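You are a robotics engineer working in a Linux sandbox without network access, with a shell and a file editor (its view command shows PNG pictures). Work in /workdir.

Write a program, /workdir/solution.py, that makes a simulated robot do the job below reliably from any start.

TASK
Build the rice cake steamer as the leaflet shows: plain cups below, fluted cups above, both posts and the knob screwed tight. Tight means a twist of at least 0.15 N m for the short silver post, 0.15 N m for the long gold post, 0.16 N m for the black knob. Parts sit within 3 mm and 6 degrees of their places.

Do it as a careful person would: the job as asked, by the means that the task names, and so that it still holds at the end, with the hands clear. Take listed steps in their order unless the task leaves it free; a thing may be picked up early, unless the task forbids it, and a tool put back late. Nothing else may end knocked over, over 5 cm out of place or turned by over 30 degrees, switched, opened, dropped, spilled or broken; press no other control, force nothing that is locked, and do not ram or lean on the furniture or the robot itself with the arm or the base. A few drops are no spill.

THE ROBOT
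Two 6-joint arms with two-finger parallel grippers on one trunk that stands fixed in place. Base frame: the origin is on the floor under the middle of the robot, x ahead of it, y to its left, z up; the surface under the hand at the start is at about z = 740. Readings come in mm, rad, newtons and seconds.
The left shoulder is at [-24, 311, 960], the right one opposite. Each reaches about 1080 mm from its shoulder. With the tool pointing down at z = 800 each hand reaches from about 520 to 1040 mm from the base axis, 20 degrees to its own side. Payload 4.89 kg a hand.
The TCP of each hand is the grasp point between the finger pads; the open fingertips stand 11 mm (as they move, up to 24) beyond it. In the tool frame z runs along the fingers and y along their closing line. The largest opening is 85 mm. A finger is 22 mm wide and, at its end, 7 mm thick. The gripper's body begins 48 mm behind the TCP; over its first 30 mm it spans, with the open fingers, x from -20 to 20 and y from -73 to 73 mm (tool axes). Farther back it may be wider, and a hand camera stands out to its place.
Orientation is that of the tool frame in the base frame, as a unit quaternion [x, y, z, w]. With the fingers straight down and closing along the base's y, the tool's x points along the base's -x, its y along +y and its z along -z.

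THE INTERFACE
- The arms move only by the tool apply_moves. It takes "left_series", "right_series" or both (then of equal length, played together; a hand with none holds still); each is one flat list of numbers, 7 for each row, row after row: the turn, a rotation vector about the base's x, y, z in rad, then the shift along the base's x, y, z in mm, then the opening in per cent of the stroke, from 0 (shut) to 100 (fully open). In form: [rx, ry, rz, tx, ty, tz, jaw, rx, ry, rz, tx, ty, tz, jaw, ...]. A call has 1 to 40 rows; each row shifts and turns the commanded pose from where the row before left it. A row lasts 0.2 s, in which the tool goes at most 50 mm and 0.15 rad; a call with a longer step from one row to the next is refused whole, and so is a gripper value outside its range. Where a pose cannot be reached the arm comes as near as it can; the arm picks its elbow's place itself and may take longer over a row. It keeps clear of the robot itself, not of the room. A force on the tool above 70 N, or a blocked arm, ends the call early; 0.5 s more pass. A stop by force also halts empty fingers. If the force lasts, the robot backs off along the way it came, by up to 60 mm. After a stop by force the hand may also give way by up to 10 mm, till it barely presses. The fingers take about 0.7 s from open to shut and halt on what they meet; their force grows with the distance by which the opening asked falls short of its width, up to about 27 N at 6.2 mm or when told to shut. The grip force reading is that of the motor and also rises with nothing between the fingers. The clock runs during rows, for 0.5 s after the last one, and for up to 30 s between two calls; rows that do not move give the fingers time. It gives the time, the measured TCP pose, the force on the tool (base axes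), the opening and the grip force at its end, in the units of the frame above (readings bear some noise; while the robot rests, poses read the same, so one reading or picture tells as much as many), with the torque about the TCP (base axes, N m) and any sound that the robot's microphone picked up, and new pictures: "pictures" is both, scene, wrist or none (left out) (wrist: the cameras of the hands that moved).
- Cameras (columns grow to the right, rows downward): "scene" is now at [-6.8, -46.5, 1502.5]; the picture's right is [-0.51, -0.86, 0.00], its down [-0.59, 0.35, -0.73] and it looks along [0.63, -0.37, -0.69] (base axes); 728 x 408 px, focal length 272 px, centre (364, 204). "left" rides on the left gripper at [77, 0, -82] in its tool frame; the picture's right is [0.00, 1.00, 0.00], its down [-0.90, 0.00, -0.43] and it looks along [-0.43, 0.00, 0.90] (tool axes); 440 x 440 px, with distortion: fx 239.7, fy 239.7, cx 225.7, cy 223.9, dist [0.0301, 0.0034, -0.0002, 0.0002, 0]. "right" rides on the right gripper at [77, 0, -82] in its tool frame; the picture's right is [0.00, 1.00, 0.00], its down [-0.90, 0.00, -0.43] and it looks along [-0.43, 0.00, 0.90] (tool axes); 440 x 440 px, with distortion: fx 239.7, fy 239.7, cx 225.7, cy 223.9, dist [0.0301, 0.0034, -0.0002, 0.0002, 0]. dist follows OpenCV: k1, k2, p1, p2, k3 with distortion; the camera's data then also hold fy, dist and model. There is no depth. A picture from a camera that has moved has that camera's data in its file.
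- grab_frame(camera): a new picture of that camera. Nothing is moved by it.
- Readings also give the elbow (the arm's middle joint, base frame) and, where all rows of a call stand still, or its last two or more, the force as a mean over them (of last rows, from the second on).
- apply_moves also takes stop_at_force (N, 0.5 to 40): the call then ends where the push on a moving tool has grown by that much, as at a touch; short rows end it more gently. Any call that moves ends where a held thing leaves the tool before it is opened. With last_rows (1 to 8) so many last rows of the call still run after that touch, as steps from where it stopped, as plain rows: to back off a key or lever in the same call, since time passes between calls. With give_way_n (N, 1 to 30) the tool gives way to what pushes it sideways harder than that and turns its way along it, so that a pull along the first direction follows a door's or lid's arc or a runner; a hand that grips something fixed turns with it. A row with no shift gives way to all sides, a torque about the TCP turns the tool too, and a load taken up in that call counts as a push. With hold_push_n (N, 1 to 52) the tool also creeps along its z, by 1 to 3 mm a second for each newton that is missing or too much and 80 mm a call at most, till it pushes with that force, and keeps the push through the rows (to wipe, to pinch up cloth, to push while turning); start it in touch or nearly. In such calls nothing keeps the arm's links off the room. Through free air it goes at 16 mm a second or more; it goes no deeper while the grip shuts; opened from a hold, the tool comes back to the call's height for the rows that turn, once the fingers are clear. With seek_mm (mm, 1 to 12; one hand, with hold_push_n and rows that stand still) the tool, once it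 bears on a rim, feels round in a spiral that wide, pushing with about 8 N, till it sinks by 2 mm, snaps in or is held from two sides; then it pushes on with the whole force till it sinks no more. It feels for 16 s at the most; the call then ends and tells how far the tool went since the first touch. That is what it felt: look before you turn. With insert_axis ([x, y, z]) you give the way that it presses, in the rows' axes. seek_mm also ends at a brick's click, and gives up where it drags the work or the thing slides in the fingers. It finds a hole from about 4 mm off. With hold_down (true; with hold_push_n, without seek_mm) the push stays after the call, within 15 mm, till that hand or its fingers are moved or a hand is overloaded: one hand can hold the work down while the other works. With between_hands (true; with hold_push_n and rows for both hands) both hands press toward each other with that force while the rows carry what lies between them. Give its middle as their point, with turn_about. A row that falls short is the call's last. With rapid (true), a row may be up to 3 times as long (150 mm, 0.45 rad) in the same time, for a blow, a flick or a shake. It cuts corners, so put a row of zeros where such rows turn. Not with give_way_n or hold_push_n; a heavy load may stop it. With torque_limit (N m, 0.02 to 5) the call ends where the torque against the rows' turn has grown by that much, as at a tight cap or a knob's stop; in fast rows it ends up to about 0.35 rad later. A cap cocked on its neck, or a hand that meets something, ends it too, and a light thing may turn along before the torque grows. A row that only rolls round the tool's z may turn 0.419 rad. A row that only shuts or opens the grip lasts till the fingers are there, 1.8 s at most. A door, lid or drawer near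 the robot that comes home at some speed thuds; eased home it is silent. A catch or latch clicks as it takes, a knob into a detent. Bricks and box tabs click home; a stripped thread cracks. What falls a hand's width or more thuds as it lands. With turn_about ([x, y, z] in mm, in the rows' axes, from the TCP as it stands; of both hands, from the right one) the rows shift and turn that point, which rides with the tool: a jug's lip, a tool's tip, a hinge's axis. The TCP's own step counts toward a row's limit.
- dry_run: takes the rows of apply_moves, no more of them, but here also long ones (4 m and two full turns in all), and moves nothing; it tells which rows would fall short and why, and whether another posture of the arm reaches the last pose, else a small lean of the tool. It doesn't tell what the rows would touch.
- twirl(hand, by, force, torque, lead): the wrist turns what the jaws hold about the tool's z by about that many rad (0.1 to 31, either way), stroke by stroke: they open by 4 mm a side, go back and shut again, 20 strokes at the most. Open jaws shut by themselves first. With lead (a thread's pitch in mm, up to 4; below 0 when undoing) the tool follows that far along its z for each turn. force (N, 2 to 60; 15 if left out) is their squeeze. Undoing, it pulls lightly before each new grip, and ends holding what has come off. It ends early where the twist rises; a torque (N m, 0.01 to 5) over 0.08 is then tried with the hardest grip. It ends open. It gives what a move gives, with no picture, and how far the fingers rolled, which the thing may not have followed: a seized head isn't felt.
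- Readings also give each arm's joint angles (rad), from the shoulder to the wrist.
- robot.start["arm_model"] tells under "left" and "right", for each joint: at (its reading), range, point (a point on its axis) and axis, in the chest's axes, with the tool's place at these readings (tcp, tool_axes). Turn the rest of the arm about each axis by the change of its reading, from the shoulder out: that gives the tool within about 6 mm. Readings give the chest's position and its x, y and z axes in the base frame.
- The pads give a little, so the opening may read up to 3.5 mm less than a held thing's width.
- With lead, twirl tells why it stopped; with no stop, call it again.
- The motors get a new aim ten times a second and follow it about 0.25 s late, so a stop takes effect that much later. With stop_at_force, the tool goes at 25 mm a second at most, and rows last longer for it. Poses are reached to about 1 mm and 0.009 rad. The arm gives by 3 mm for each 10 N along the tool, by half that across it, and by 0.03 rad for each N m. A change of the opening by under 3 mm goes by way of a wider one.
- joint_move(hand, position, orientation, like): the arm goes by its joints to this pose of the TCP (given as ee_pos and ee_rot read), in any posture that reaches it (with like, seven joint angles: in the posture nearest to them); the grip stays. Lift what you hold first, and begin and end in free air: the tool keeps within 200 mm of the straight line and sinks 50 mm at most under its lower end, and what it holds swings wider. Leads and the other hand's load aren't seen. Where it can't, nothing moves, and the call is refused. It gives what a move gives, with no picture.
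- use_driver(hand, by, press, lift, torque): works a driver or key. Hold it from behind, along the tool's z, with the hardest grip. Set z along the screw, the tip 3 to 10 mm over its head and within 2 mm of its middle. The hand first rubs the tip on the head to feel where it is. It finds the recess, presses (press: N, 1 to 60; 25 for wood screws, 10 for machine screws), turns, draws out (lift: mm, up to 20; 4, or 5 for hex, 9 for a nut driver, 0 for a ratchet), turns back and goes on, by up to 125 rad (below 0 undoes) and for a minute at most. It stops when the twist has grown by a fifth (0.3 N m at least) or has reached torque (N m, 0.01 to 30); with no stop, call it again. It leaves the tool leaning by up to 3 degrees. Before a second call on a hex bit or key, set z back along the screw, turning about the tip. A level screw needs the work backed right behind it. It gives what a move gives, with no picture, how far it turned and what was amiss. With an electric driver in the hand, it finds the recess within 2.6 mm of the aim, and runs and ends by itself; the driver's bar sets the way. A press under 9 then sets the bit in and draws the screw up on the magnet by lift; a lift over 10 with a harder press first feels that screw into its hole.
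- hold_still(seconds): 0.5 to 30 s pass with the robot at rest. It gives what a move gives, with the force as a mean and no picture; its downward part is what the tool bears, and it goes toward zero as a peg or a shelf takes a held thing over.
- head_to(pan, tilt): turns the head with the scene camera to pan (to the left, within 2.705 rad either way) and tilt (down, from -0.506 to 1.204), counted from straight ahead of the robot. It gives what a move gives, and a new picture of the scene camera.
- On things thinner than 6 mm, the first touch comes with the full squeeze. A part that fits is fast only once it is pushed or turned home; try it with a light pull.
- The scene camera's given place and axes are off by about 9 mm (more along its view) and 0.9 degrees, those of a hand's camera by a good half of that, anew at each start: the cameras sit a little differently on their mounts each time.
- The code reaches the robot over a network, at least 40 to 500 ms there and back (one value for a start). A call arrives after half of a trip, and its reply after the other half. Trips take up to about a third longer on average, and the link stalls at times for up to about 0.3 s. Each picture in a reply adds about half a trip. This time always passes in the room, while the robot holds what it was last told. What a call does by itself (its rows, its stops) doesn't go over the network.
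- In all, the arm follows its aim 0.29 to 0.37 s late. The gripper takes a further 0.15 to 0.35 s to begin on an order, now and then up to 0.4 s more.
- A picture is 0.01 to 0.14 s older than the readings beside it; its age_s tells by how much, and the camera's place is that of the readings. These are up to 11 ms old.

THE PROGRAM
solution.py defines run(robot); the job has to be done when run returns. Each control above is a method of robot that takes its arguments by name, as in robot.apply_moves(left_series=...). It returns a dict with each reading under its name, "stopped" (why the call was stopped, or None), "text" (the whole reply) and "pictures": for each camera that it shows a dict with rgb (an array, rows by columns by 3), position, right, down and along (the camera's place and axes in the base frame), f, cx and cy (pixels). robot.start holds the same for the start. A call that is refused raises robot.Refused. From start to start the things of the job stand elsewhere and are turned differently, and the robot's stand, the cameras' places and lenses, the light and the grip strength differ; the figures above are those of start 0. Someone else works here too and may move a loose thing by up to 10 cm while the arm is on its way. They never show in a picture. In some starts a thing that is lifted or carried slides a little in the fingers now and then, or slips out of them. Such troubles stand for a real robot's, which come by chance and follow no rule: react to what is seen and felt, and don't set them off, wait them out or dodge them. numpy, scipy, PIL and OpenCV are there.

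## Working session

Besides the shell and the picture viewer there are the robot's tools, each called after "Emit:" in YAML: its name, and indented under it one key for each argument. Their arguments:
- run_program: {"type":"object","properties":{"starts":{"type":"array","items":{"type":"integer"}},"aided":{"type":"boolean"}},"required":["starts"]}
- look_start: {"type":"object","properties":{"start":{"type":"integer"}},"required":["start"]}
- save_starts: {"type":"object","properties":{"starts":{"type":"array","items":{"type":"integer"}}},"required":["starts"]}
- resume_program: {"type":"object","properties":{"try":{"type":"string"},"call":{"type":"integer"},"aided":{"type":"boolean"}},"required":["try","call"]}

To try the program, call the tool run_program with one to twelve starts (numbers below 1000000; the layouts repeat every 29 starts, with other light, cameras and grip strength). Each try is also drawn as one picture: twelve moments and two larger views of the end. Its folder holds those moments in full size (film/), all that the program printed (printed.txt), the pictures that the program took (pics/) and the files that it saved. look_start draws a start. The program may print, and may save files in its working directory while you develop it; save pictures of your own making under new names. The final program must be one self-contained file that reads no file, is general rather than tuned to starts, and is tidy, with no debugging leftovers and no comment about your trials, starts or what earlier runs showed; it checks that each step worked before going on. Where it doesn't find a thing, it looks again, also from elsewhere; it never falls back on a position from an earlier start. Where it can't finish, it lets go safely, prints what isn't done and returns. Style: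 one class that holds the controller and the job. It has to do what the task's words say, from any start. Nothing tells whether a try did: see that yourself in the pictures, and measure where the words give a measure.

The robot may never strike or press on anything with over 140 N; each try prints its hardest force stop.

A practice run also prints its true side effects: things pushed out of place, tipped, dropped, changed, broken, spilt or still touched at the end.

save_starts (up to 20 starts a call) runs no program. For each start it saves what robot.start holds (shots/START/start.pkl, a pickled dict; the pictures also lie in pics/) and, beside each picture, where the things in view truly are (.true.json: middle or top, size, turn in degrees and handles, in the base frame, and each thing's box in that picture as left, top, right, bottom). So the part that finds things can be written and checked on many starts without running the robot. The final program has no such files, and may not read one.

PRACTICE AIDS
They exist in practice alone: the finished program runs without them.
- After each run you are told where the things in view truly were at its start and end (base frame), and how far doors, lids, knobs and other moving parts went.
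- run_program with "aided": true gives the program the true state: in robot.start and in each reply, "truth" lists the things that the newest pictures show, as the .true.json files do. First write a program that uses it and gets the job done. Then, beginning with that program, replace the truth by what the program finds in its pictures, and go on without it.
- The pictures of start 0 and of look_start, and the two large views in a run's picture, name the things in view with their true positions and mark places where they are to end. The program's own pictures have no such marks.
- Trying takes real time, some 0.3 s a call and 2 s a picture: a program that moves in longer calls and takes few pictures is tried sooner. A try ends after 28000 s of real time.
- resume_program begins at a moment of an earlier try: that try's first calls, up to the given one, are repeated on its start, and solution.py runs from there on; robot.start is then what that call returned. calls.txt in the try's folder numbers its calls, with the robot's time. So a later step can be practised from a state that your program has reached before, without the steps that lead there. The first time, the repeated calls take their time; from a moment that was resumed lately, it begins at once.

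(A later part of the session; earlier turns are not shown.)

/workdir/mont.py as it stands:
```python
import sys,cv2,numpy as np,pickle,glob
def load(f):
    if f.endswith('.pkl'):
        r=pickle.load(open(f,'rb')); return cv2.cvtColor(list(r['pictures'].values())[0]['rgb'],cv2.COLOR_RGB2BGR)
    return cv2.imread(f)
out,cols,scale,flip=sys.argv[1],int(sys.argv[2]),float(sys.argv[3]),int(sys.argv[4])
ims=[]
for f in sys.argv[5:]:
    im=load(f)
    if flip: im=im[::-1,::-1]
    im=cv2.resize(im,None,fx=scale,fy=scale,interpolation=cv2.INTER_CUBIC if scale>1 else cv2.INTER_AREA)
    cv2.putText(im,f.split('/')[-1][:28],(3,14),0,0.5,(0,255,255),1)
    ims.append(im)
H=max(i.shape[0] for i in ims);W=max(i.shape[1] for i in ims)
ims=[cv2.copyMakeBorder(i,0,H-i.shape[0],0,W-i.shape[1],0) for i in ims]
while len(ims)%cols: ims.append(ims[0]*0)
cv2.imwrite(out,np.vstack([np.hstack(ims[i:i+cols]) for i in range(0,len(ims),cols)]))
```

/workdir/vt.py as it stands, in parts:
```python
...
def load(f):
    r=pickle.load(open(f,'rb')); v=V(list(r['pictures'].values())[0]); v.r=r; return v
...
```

Emit:
run_program:
  starts: [9,10,11,19,2,13]
  aided: true

```text
start 9: the program ran to its end; ended at 81 s after 26 calls; force stops 0; side effects: none; picture: runs/013_start9/film.png
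truly, at the start (base frame, mm): steamer water pan middle [750.0, -502.0, 770.0], turned -134.0 degrees; red spacer middle [1016.0, -309.0, 752.0], turned -64.0 degrees; five-hole plate middle [891.0, -374.0, 748.0], turned -138.0 degrees; plain silver cup middle [565.0, -382.0, 753.0], turned -102.0 degrees; plain silver cup middle [466.0, -430.0, 753.0], turned 149.0 degrees; plain silver cup middle [464.0, -592.0, 753.0], turned 131.0 degrees; plain silver cup middle [424.0, -521.0, 753.0], turned -46.0 degrees; plain silver cup middle [404.0, -655.0, 753.0], turned 170.0 degrees; five-hole plate middle [820.0, -180.0, 748.0], turned 127.0 degrees; fluted gold cup middle [613.0, -447.0, 753.0], turned 134.0 degrees; fluted gold cup middle [623.0, -297.0, 753.0], turned -28.0 degrees; fluted gold cup middle [497.0, -724.0, 753.0], turned -88.0 degrees; fluted gold cup middle [538.0, -538.0, 753.0], turned -45.0 degrees; fluted gold cup middle [332.0, -736.0, 753.0], turned -151.0 degrees; cone drip cover middle [607.0, -647.0, 759.0], turned -136.0 degrees; short silver post middle [656.0, -362.0, 771.0], turned 120.0 degrees
truly, at the end (base frame, mm): steamer water pan middle [750.0, -502.0, 770.0], turned -134.0 degrees; red spacer middle [1016.0, -309.0, 752.0], turned -64.0 degrees; five-hole plate middle [891.0, -374.0, 748.0], turned -138.0 degrees; plain silver cup middle [565.0, -382.0, 753.0], turned -102.0 degrees; plain silver cup middle [466.0, -430.0, 753.0], turned 149.0 degrees; five-hole plate middle [820.0, -180.0, 748.0], turned 127.0 degrees; fluted gold cup middle [613.0, -447.0, 753.0], turned 134.0 degrees; fluted gold cup middle [623.0, -297.0, 753.0], turned -28.0 degrees; fluted gold cup middle [538.0, -538.0, 753.0], turned -45.0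 degrees; fluted gold cup middle [332.0, -736.0, 753.0], turned -151.0 degrees; cone drip cover middle [607.0, -647.0, 759.0], turned -136.0 degrees; short silver post middle [656.0, -362.0, 771.0], turned 120.0 degrees; long gold post middle [732.0, -327.0, 776.0], turned 159.0 degrees; black knob middle [519.0, -467.0, 752.0], turned -25.0 degrees; leaflet middle [892.0, -659.0, 873.0], turned -135.0 degrees; carrying handle middle [1075.0, -212.0, 778.0], turned -135.0 degrees
far red spacer [1016. -309.  752.] -0.24
[-0.058, 1.147, 0.0, 0.578, 1.944, 1.477, 2.733]

start 10: the program ran to its end; ended at 91 s after 24 calls; force stops 0; side effects: none; picture: runs/013_start10/film.png
truly, at the start (base frame, mm): steamer water pan middle [805.0, -452.0, 770.0], turned -133.0 degrees; red spacer middle [850.0, -259.0, 752.0], turned -35.0 degrees; five-hole plate middle [996.0, -274.0, 748.0], turned 140.0 degrees; plain silver cup middle [578.0, -366.0, 753.0], turned 135.0 degrees; plain silver cup middle [605.0, -295.0, 753.0], turned 161.0 degrees; plain silver cup middle [467.0, -497.0, 753.0], turned 177.0 degrees; plain silver cup middle [602.0, -821.0, 753.0], turned -139.0 degrees; plain silver cup middle [404.0, -570.0, 753.0], turned 72.0 degrees; five-hole plate middle [887.0, -114.0, 748.0], turned 40.0 degrees; fluted gold cup middle [645.0, -417.0, 753.0], turned 139.0 degrees; fluted gold cup middle [684.0, -350.0, 753.0], turned 160.0 degrees; fluted gold cup middle [540.0, -534.0, 753.0], turned -47.0 degrees; fluted gold cup middle [519.0, -701.0, 753.0], turned -133.0 degrees; fluted gold cup middle [588.0, -472.0, 753.0], turned 138.0 degrees; cone drip cover middle [635.0, -634.0, 759.0], turned 139.0 degrees; short silver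 post middle [747.0, -224.0, 771.0], turned -72.0 degrees
truly, at the end (base frame, mm): steamer water pan middle [805.0, -452.0, 770.0], turned -133.0 degrees; red spacer middle [850.0, -259.0, 752.0], turned -35.0 degrees; five-hole plate middle [996.0, -274.0, 748.0], turned 140.0 degrees; plain silver cup middle [578.0, -366.0, 753.0], turned 135.0 degrees; plain silver cup middle [605.0, -295.0, 753.0], turned 161.0 degrees; plain silver cup middle [467.0, -497.0, 753.0], turned 177.0 degrees; plain silver cup middle [602.0, -821.0, 753.0], turned -139.0 degrees; five-hole plate middle [887.0, -114.0, 748.0], turned 40.0 degrees; fluted gold cup middle [645.0, -417.0, 753.0], turned 139.0 degrees; fluted gold cup middle [684.0, -350.0, 753.0], turned 160.0 degrees; fluted gold cup middle [540.0, -534.0, 753.0], turned -47.0 degrees; fluted gold cup middle [588.0, -472.0, 753.0], turned 138.0 degrees; cone drip cover middle [635.0, -634.0, 759.0], turned 139.0 degrees; short silver post middle [747.0, -224.0, 771.0], turned -72.0 degrees; long gold post middle [519.0, -412.0, 776.0], turned -53.0 degrees; leaflet middle [928.0, -623.0, 873.0], turned -135.0 degrees
cal 5 795 None []
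far five-hole plate [ 996. -274.  748.] -0.18
[-0.014, 1.155, 0.0, 0.532, 1.854, 1.497, 2.728]
missing long gold post
missing black knob

start 11: the program ran to its end; ended at 65 s after 20 calls; force stops 0; side effects: none; picture: runs/013_start11/film.png
truly, at the start (base frame, mm): steamer water pan middle [680.0, -557.0, 770.0], turned -135.0 degrees; red spacer middle [556.0, -353.0, 752.0], turned 82.0 degrees; five-hole plate middle [863.0, -375.0, 748.0], turned -133.0 degrees; plain silver cup middle [507.0, -411.0, 753.0], turned 15.0 degrees; plain silver cup middle [442.0, -482.0, 753.0], turned 147.0 degrees; plain silver cup middle [402.0, -543.0, 753.0], turned 161.0 degrees; plain silver cup middle [466.0, -848.0, 753.0], turned 173.0 degrees; plain silver cup middle [283.0, -635.0, 753.0], turned -48.0 degrees; five-hole plate middle [724.0, -233.0, 748.0], turned 126.0 degrees; fluted gold cup middle [580.0, -464.0, 753.0], turned -24.0 degrees; fluted gold cup middle [520.0, -507.0, 753.0], turned 147.0 degrees; fluted gold cup middle [438.0, -620.0, 753.0], turned 143.0 degrees; fluted gold cup middle [390.0, -669.0, 753.0], turned -59.0 degrees; fluted gold cup middle [352.0, -751.0, 753.0], turned 134.0 degrees; cone drip cover middle [537.0, -719.0, 759.0], turned -49.0 degrees; short silver post middle [663.0, -384.0, 771.0], turned 30.0 degrees
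truly, at the end (base frame, mm): steamer water pan middle [680.0, -557.0, 770.0], turned -135.0 degrees; red spacer middle [556.0, -353.0, 752.0], turned 82.0 degrees; five-hole plate middle [863.0, -375.0, 748.0], turned -133.0 degrees; plain silver cup middle [507.0, -411.0, 753.0], turned 15.0 degrees; plain silver cup middle [442.0, -482.0, 753.0], turned 147.0 degrees; plain silver cup middle [466.0, -848.0, 753.0], turned 173.0 degrees; plain silver cup middle [283.0, -635.0, 753.0], turned -48.0 degrees; five-hole plate middle [724.0, -233.0, 748.0], turned 126.0 degrees; fluted gold cup middle [580.0, -464.0, 753.0], turned -24.0 degrees; fluted gold cup middle [520.0, -507.0, 753.0], turned 147.0 degrees; fluted gold cup middle [352.0, -751.0, 753.0], turned 134.0 degrees; cone drip cover middle [537.0, -719.0, 759.0], turned -49.0 degrees; short silver post middle [663.0, -384.0, 771.0], turned 30.0 degrees; long gold post middle [771.0, -474.0, 776.0], turned -5.0 degrees; black knob middle [624.0, -332.0, 752.0], turned -146.0 degrees; leaflet middle [865.0, -684.0, 873.0], turned -135.0 degrees

start 19: the program ran to its end; ended at 83 s after 25 calls; force stops 0; side effects: none; picture: runs/013_start19/film.png
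truly, at the start (base frame, mm): steamer water pan middle [767.0, -460.0, 770.0], turned 132.0 degrees; red spacer middle [789.0, -285.0, 752.0], turned 138.0 degrees; five-hole plate middle [925.0, -352.0, 748.0], turned -134.0 degrees; plain silver cup middle [589.0, -485.0, 753.0], turned -142.0 degrees; plain silver cup middle [451.0, -505.0, 753.0], turned -50.0 degrees; plain silver cup middle [535.0, -422.0, 753.0], turned -165.0 degrees; plain silver cup middle [428.0, -701.0, 753.0], turned 174.0 degrees; plain silver cup middle [310.0, -585.0, 753.0], turned -151.0 degrees; five-hole plate middle [832.0, -121.0, 748.0], turned 164.0 degrees; fluted gold cup middle [661.0, -230.0, 753.0], turned -134.0 degrees; fluted gold cup middle [738.0, -247.0, 753.0], turned 34.0 degrees; fluted gold cup middle [498.0, -554.0, 753.0], turned 53.0 degrees; fluted gold cup middle [537.0, -737.0, 753.0], turned 135.0 degrees; fluted gold cup middle [441.0, -598.0, 753.0], turned -164.0 degrees; cone drip cover middle [628.0, -629.0, 759.0], turned 134.0 degrees; short silver post middle [1011.0, -198.0, 771.0], turned -5.0 degrees
truly, at the end (base frame, mm): steamer water pan middle [767.0, -460.0, 770.0], turned 132.0 degrees; red spacer middle [789.0, -285.0, 752.0], turned 138.0 degrees; five-hole plate middle [925.0, -352.0, 748.0], turned -134.0 degrees; plain silver cup middle [589.0, -485.0, 753.0], turned -142.0 degrees; plain silver cup middle [451.0, -505.0, 753.0], turned -50.0 degrees; plain silver cup middle [535.0, -422.0, 753.0], turned -165.0 degrees; plain silver cup middle [428.0, -701.0, 753.0], turned 174.0 degrees; plain silver cup middle [310.0, -585.0, 753.0], turned -151.0 degrees; five-hole plate middle [832.0, -121.0, 748.0], turned 164.0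 degrees; fluted gold cup middle [661.0, -230.0, 753.0], turned -134.0 degrees; fluted gold cup middle [738.0, -247.0, 753.0], turned 34.0 degrees; cone drip cover middle [628.0, -629.0, 759.0], turned 134.0 degrees; short silver post middle [1011.0, -198.0, 771.0], turned -5.0 degrees; long gold post middle [693.0, -363.0, 776.0], turned 65.0 degrees; black knob middle [655.0, -329.0, 752.0], turned -7.0 degrees; leaflet middle [928.0, -623.0, 873.0], turned -135.0 degrees
far short silver post [1011. -198.  771.] -0.30000000000000004
[0.047, 1.15, 0.0, 0.595, 2.021, 1.449, 2.726]
missing black knob

start 2: the program ran to its end; ended at 68 s after 20 calls; force stops 0; side effects: none; picture: runs/013_start2/film.png
truly, at the start (base frame, mm): steamer water pan middle [767.0, -534.0, 770.0], turned -135.0 degrees; red spacer middle [825.0, -368.0, 752.0], turned -131.0 degrees; five-hole plate middle [933.0, -417.0, 748.0], turned -135.0 degrees; plain silver cup middle [575.0, -432.0, 753.0], turned -99.0 degrees; plain silver cup middle [655.0, -403.0, 753.0], turned -58.0 degrees; plain silver cup middle [485.0, -649.0, 753.0], turned 39.0 degrees; plain silver cup middle [565.0, -852.0, 753.0], turned 171.0 degrees; plain silver cup middle [546.0, -569.0, 753.0], turned 126.0 degrees; five-hole plate middle [884.0, -226.0, 748.0], turned -110.0 degrees; fluted gold cup middle [617.0, -491.0, 753.0], turned 142.0 degrees; fluted gold cup middle [427.0, -725.0, 753.0], turned 75.0 degrees; fluted gold cup middle [484.0, -501.0, 753.0], turned 135.0 degrees; fluted gold cup middle [446.0, -590.0, 753.0], turned -123.0 degrees; fluted gold cup middle [326.0, -671.0, 753.0], turned 84.0 degrees; cone drip cover middle [626.0, -704.0, 759.0], turned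 135.0 degrees; short silver post middle [783.0, -340.0, 771.0], turned 15.0 degrees
truly, at the end (base frame, mm): steamer water pan middle [767.0, -534.0, 770.0], turned -135.0 degrees; red spacer middle [825.0, -368.0, 752.0], turned -131.0 degrees; five-hole plate middle [933.0, -417.0, 748.0], turned -135.0 degrees; plain silver cup middle [575.0, -432.0, 753.0], turned -99.0 degrees; plain silver cup middle [655.0, -403.0, 753.0], turned -58.0 degrees; plain silver cup middle [565.0, -852.0, 753.0], turned 171.0 degrees; plain silver cup middle [546.0, -569.0, 753.0], turned 126.0 degrees; five-hole plate middle [884.0, -226.0, 748.0], turned -110.0 degrees; fluted gold cup middle [617.0, -491.0, 753.0], turned 142.0 degrees; fluted gold cup middle [427.0, -725.0, 753.0], turned 75.0 degrees; fluted gold cup middle [484.0, -501.0, 753.0], turned 135.0 degrees; fluted gold cup middle [326.0, -671.0, 753.0], turned 84.0 degrees; cone drip cover middle [626.0, -704.0, 759.0], turned 135.0 degrees; short silver post middle [783.0, -340.0, 771.0], turned 15.0 degrees; long gold post middle [613.0, -344.0, 776.0], turned -132.0 degrees; black knob middle [704.0, -332.0, 752.0], turned -122.0 degrees
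survey 4 790 None []

start 13: the program ran to its end; ended at 59 s after 20 calls; force stops 0; side effects: none; picture: runs/013_start13/film.png
truly, at the start (base frame, mm): steamer water pan middle [728.0, -498.0, 770.0], turned -131.0 degrees; red spacer middle [721.0, -304.0, 752.0], turned -89.0 degrees; five-hole plate middle [898.0, -382.0, 748.0], turned -135.0 degrees; plain silver cup middle [536.0, -379.0, 753.0], turned -178.0 degrees; plain silver cup middle [493.0, -447.0, 753.0], turned -104.0 degrees; plain silver cup middle [429.0, -493.0, 753.0], turned 163.0 degrees; plain silver cup middle [342.0, -591.0, 753.0], turned -29.0 degrees; plain silver cup middle [367.0, -671.0, 753.0], turned -54.0 degrees; five-hole plate middle [849.0, -191.0, 748.0], turned -110.0 degrees; fluted gold cup middle [581.0, -460.0, 753.0], turned -137.0 degrees; fluted gold cup middle [493.0, -560.0, 753.0], turned 169.0 degrees; fluted gold cup middle [439.0, -776.0, 753.0], turned -159.0 degrees; fluted gold cup middle [298.0, -702.0, 753.0], turned 140.0 degrees; fluted gold cup middle [430.0, -607.0, 753.0], turned -134.0 degrees; cone drip cover middle [595.0, -650.0, 759.0], turned 135.0 degrees; short silver post middle [660.0, -396.0, 771.0], turned -140.0 degrees
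truly, at the end (base frame, mm): steamer water pan middle [728.0, -498.0, 770.0], turned -131.0 degrees; red spacer middle [721.0, -304.0, 752.0], turned -89.0 degrees; five-hole plate middle [898.0, -382.0, 748.0], turned -135.0 degrees; plain silver cup middle [536.0, -379.0, 753.0], turned -178.0 degrees; plain silver cup middle [493.0, -447.0, 753.0], turned -104.0 degrees; plain silver cup middle [429.0, -493.0, 753.0], turned 163.0 degrees; plain silver cup middle [367.0, -671.0, 753.0], turned -54.0 degrees; five-hole plate middle [849.0, -191.0, 748.0], turned -110.0 degrees; fluted gold cup middle [581.0, -460.0, 753.0], turned -137.0 degrees; fluted gold cup middle [493.0, -560.0, 753.0], turned 169.0 degrees; fluted gold cup middle [439.0, -776.0, 753.0], turned -159.0 degrees; fluted gold cup middle [298.0, -702.0, 753.0], turned 140.0 degrees; cone drip cover middle [595.0, -650.0, 759.0], turned 135.0 degrees; short silver post middle [660.0, -396.0, 771.0], turned -140.0 degrees; long gold post middle [684.0, -217.0, 776.0], turned -90.0 degrees; black knob middle [647.0, -285.0, 752.0], turned 104.0 degrees
```

```bash
cd /workdir && python3 mont.py /tmp/m.png 3 1.3 1 runs/012_start4/p00[1-6]*.pkl
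```

```text
(no output)
```

View /tmp/m.png

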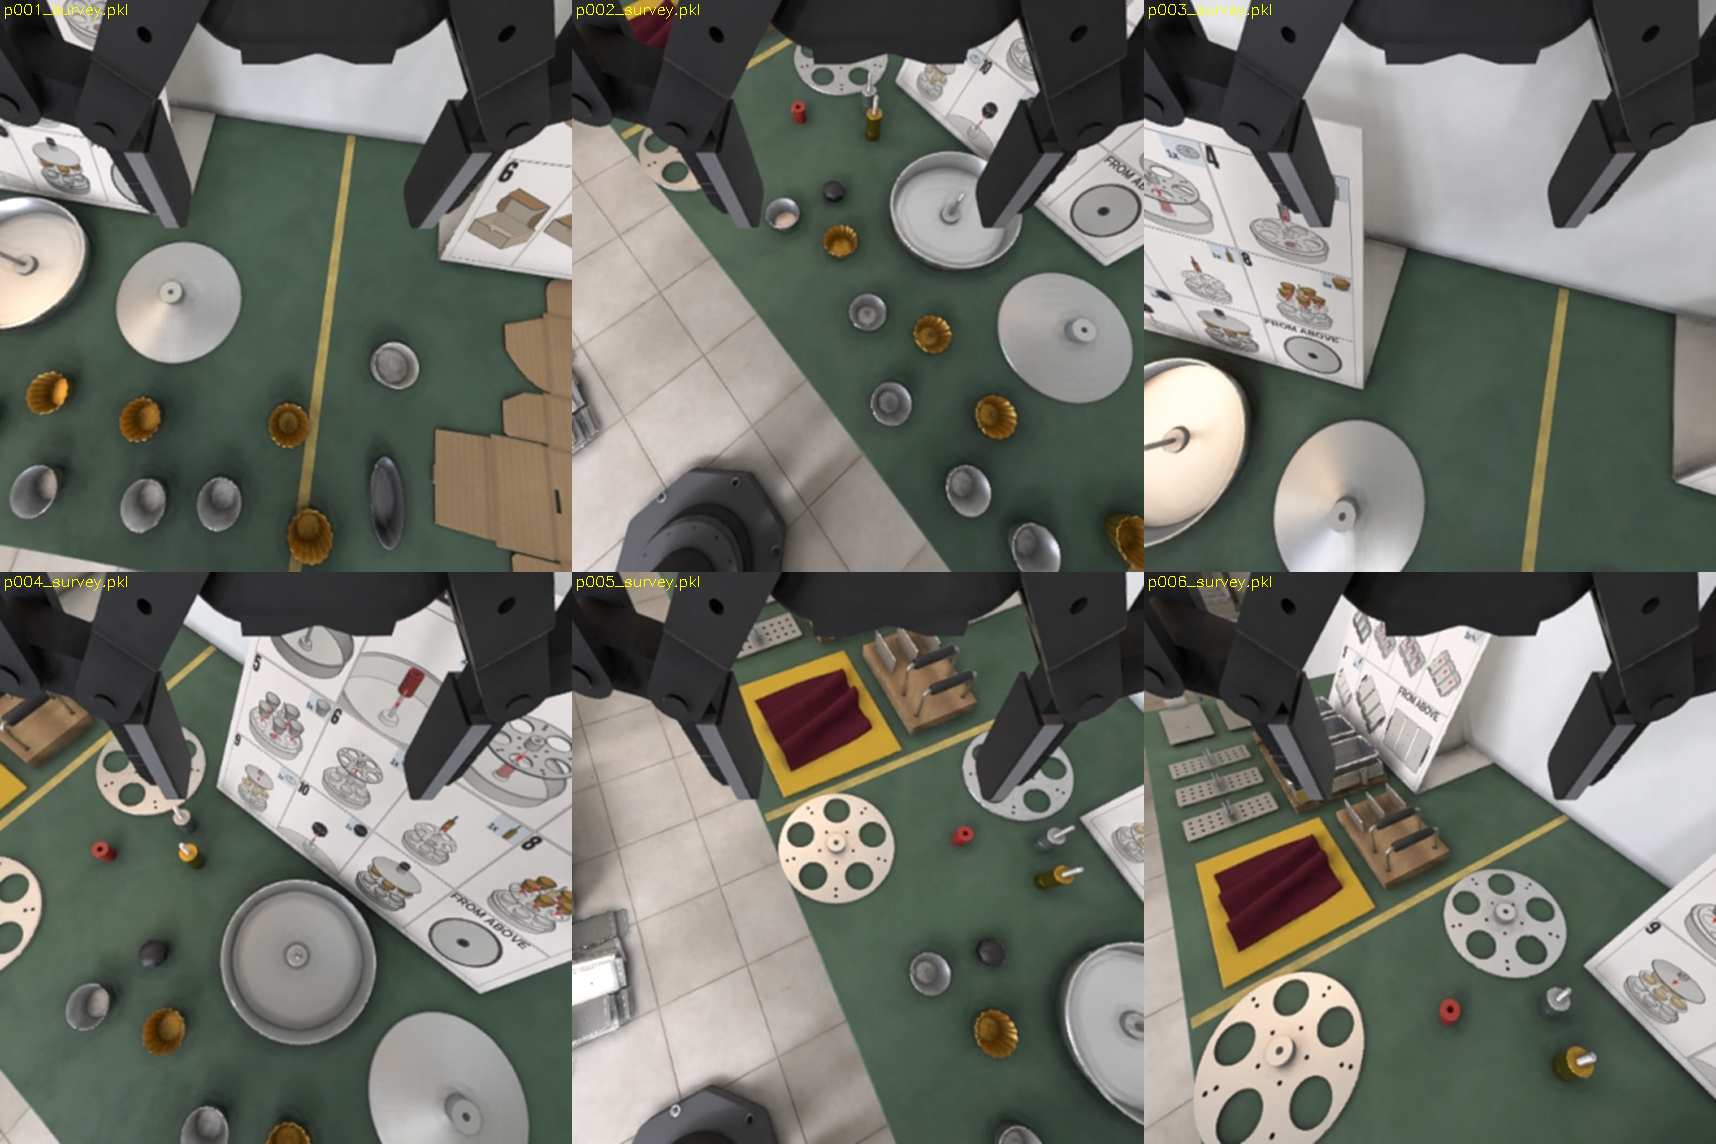

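```bash
cd /workdir && cp solution.py collect.py && python3 mont.py /tmp/m.png 5 0.85 1 $(for d in runs/012_start{1,20} runs/013_start{9,10,11,19,2,13}; do ls $d/p002*.pkl $d/p005*.pkl; done; ls runs/013_start2/p01[2-5]*.pkl)
```

```text
(no output)
```

View /tmp/m.png

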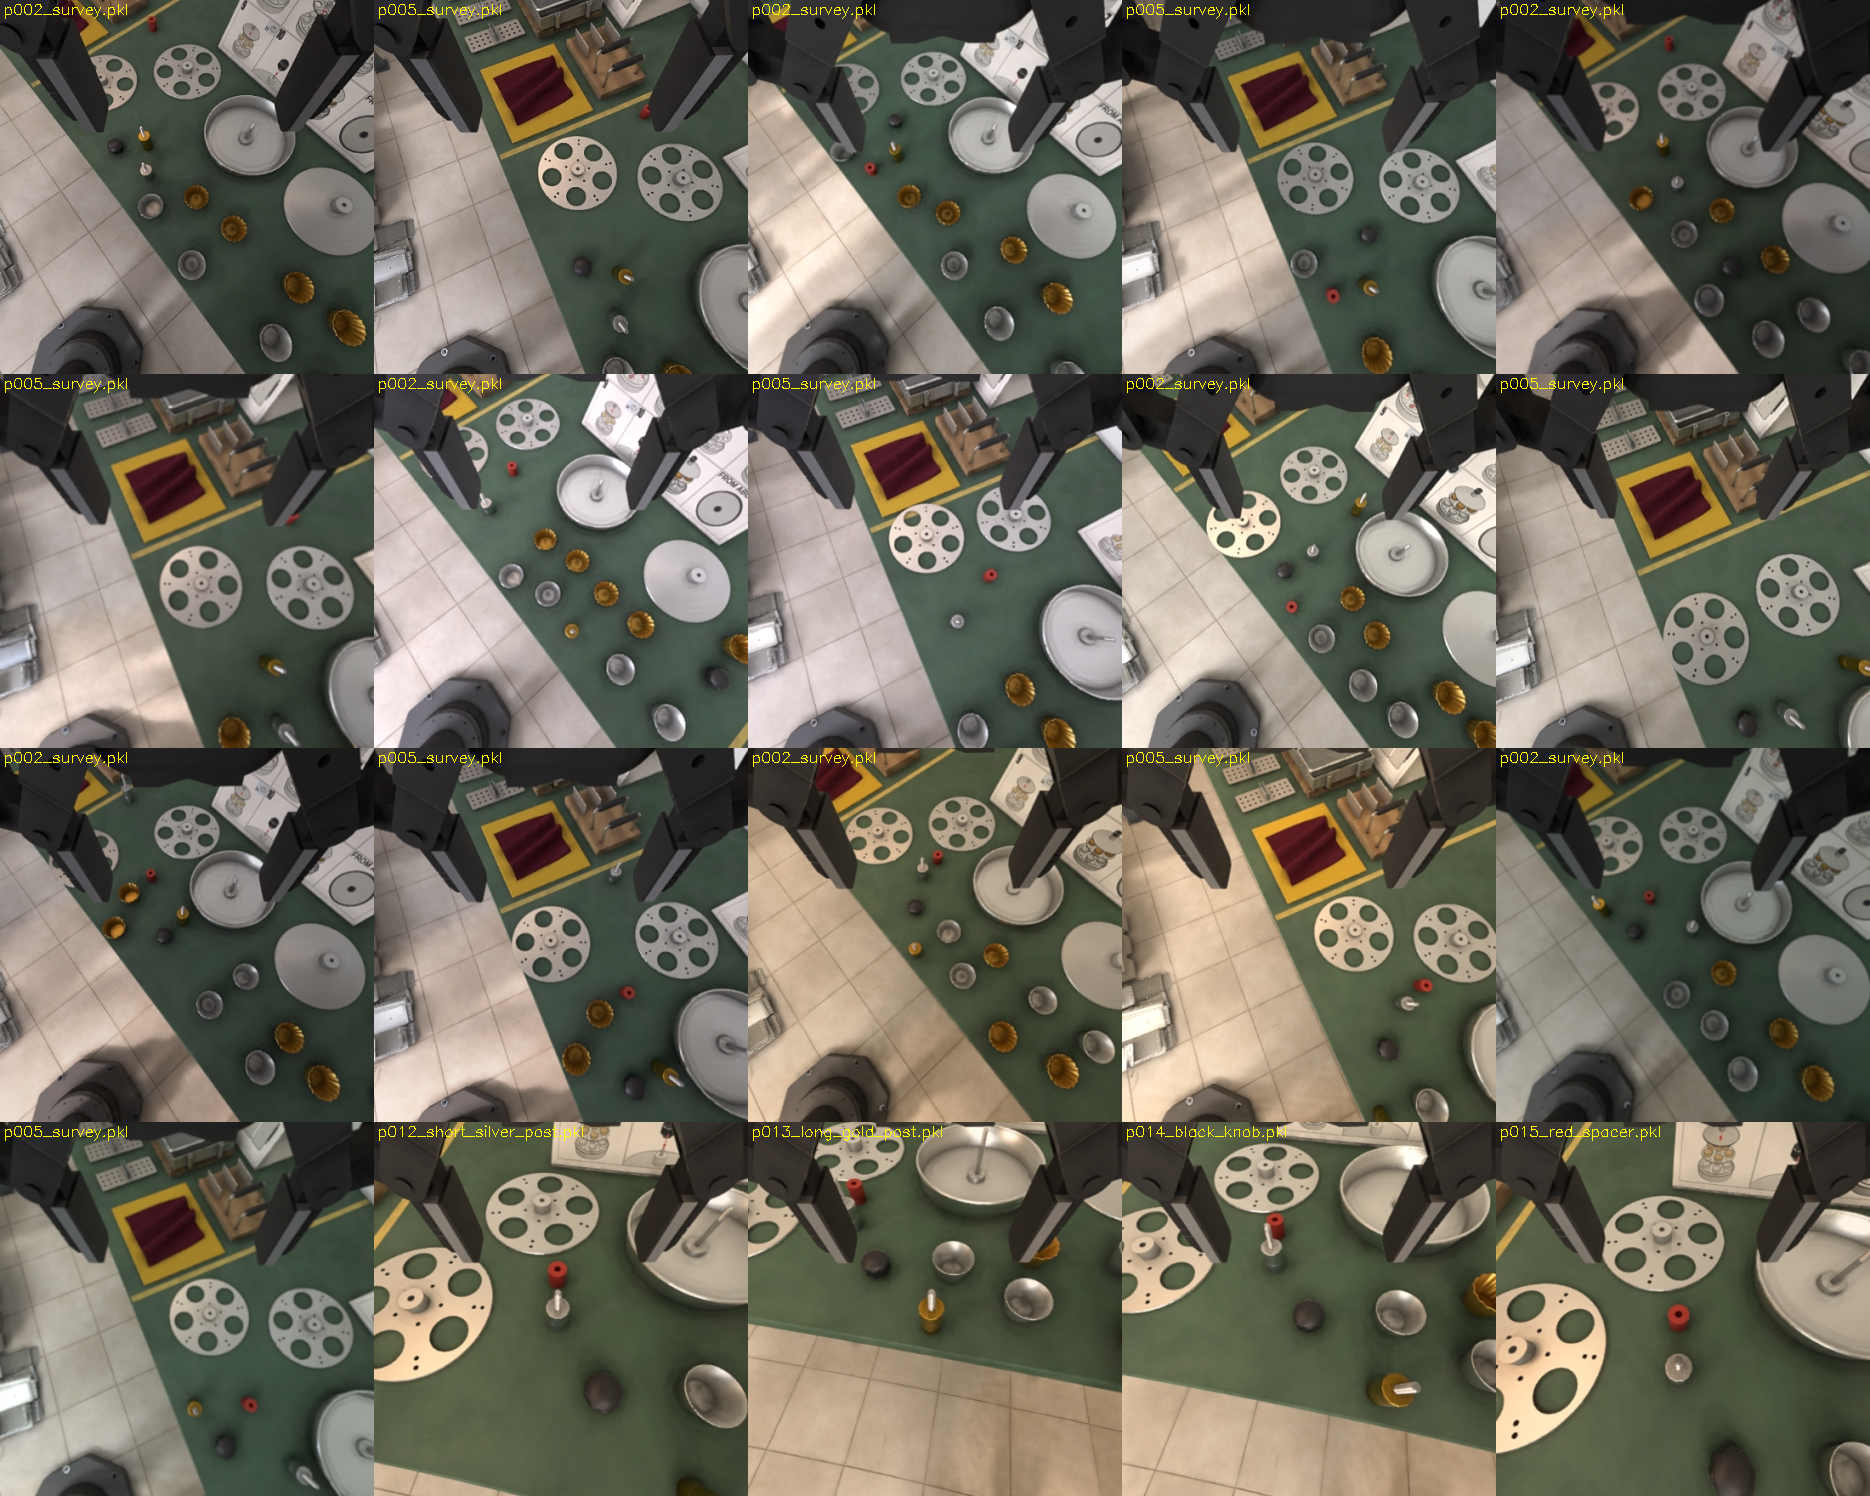

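```bash
cd /workdir && cat > col.py <<'E'
from vt import *
import sys
def feats(rgb):
    f=np.log(cv2.GaussianBlur(rgb.astype(np.float32),(0,0),.7)+6)
    a=f[...,0]-f[...,1]; b=f[...,2]-f[...,1]; l=f[...,1]
    m=(a+b<-.25)&(a<-.08)&(b>-.6)&(l>np.log(35))
    t=[np.median(x[m]) for x in (a,b,l)]
    return a-t[0],b-t[1],l-t[2],t
if __name__=='__main__':
  rows=[]
  for f in ['runs/012_start1/p002_survey.pkl','runs/013_start2/p002_survey.pkl','runs/013_start13/p002_survey.pkl','runs/013_start9/p005_survey.pkl']:
    v=load(f); a,b,l,t=feats(v.rgb); print(np.round(t,2))
    c=lambda x,lo,hi:cv2.applyColorMap(np.clip((x-lo)/(hi-lo)*255,0,255).astype(np.uint8),cv2.COLORMAP_TURBO)
    rows.append(np.hstack([v.rgb[...,::-1],c(a,-.2,1),c(b,-1,.5),c(l,-1,1)])[::-1])
  cv2.imwrite('/tmp/m.png',np.vstack(rows))
E
python3 col.py
```

```text
[-0.16 -0.16  4.24]
[-0.1  -0.3   4.37]
[-0.21 -0.19  4.17]
[-0.16 -0.17  4.38]
```

View /tmp/m.png

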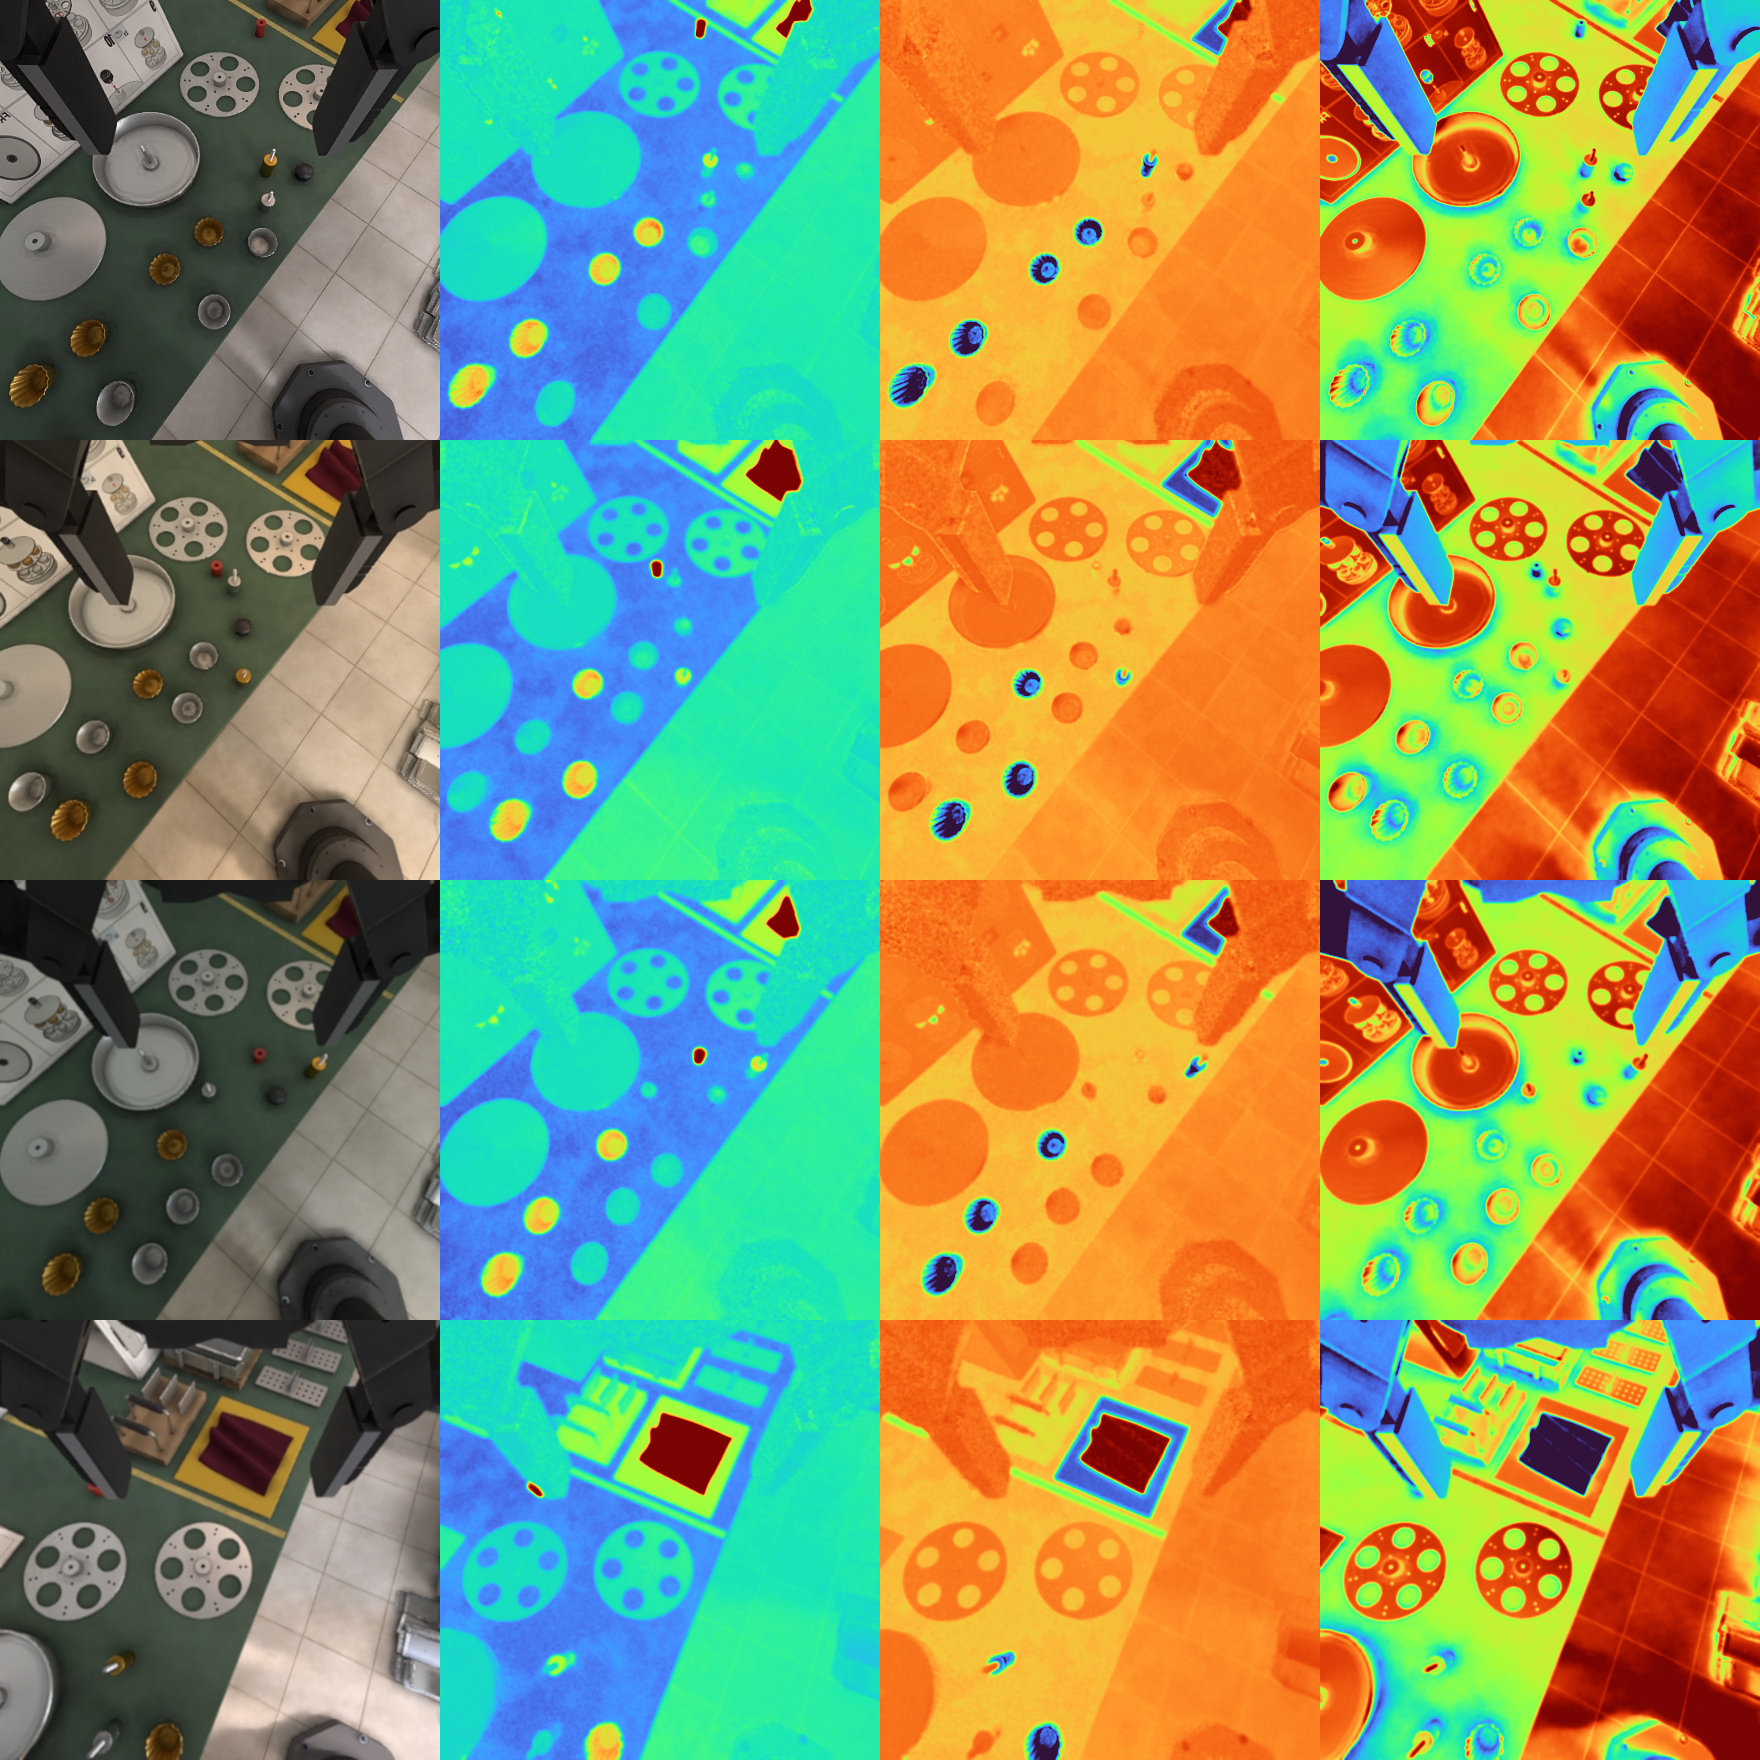

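```bash
cd /workdir && python3 - <<'E'
import pickle,glob,numpy as np
for d in sorted(glob.glob('runs/01[23]_*')):
    r=pickle.load(open(d+'/p002_survey.pkl','rb')); p=r['pictures']['right']
    print(d,p['f'],p['fy'],p['cx'],p['cy'],p['dist'],r['right_width'])
print(r.keys()); print(p.keys()); print(r['truth'][0]); print(r['text'][:1500])
E
```

```text
runs/012_start1 239.7 239.7 225.7 223.9 [ 0.0301  0.0034 -0.0002  0.0002  0.    ] 85.2
runs/012_start20 239.7 239.7 225.7 223.9 [ 0.0301  0.0034 -0.0002  0.0002  0.    ] 85.2
runs/012_start4 239.7 239.7 225.7 223.9 [ 0.0301  0.0034 -0.0002  0.0002  0.    ] 85.2
runs/013_start10 239.7 239.7 225.7 223.9 [ 0.0301  0.0034 -0.0002  0.0002  0.    ] 85.5
runs/013_start11 239.7 239.7 225.7 223.9 [ 0.0301  0.0034 -0.0002  0.0002  0.    ] 85.4
runs/013_start13 239.7 239.7 225.7 223.9 [ 0.0301  0.0034 -0.0002  0.0002  0.    ] 85.5
runs/013_start19 239.7 239.7 225.7 223.9 [ 0.0301  0.0034 -0.0002  0.0002  0.    ] 85.1
runs/013_start2 239.7 239.7 225.7 223.9 [ 0.0301  0.0034 -0.0002  0.0002  0.    ] 85.4
runs/013_start9 239.7 239.7 225.7 223.9 [ 0.0301  0.0034 -0.0002  0.0002  0.    ] 85.3
dict_keys(['stopped', 'text', 'clock', 'left_ee_pos', 'left_ee_rot', 'left_wrist_force', 'left_mean force', 'left_wrist_torque', 'left_width', 'left_gripper_force', 'left_joint angles', 'left_elbow', 'right_ee_pos', 'right_ee_rot', 'right_wrist_force', 'right_mean force', 'right_wrist_torque', 'right_width', 'right_gripper_force', 'right_joint angles', 'right_elbow', "right joints allow a turn about the tool's z of", 'chest position', 'chest axes', 'head pan, tilt', 'truth', 'pictures'])
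dict_keys(['position', 'right', 'down', 'along', 'f', 'cx', 'cy', 'fy', 'dist', 'model', 'age_s', 'rgb'])
{'name': 'steamer water pan', 'centre': [750.0, -502.0, 770.0], 'size': [174.0, 174.0, 61.0], 'yaw': -134.0, 'tilt': 0, 'foot_top_z': [740.0, 801.0]}
clock: 10.3
left_ee_pos: [452.5, 298.8, 1081.6]
left_ee_rot: [0.0, 1.0, 0.0, 0.0]
left_wrist_force: [-0.6, 0.4, 0.0]
left_mean force: [-0.11, 0.0, 0.05]
left_wrist_torque: [0.0, 0.02, -0.01]
left_width: 85.0
left_gripper_force: 0.1
left_joint angles: [-0.033, -0.239, 0.0, 1.936, 1.696, 1.571, -0.033]
left_elbow: [-39.6, 410.8, 1370.8]
right_ee_pos: [602.0, -372.2, 1046.6]
right_ee_rot: [-0.04, 0.996, -0.001, -0.078]
right_wrist_force: [0.3, 0.0, -0.5]
right_mean force: [-0.09, -0.04, -0.2]
right_wrist_torque: [0.0, 0.0, -0.01]
right_width: 85.3
right_gripper_force: 0.1
right_joint angles: [-0.147, 0.195, 0.0, 1.571, 1.614, 1.602, -0.225]
right_elbow: [141.2, -425.9, 1376.4]
right joints allow a turn about the tool's z of: [3.142, -2.793]
chest position: [0.0, 0.0, 959.9]
chest axes: [[1.0, 0.0, 0.0], [0.0, 1.0, 0.0], [0.0, 0.0, 1.0]]
head pan, tilt: [-0.623, 0.777]
```

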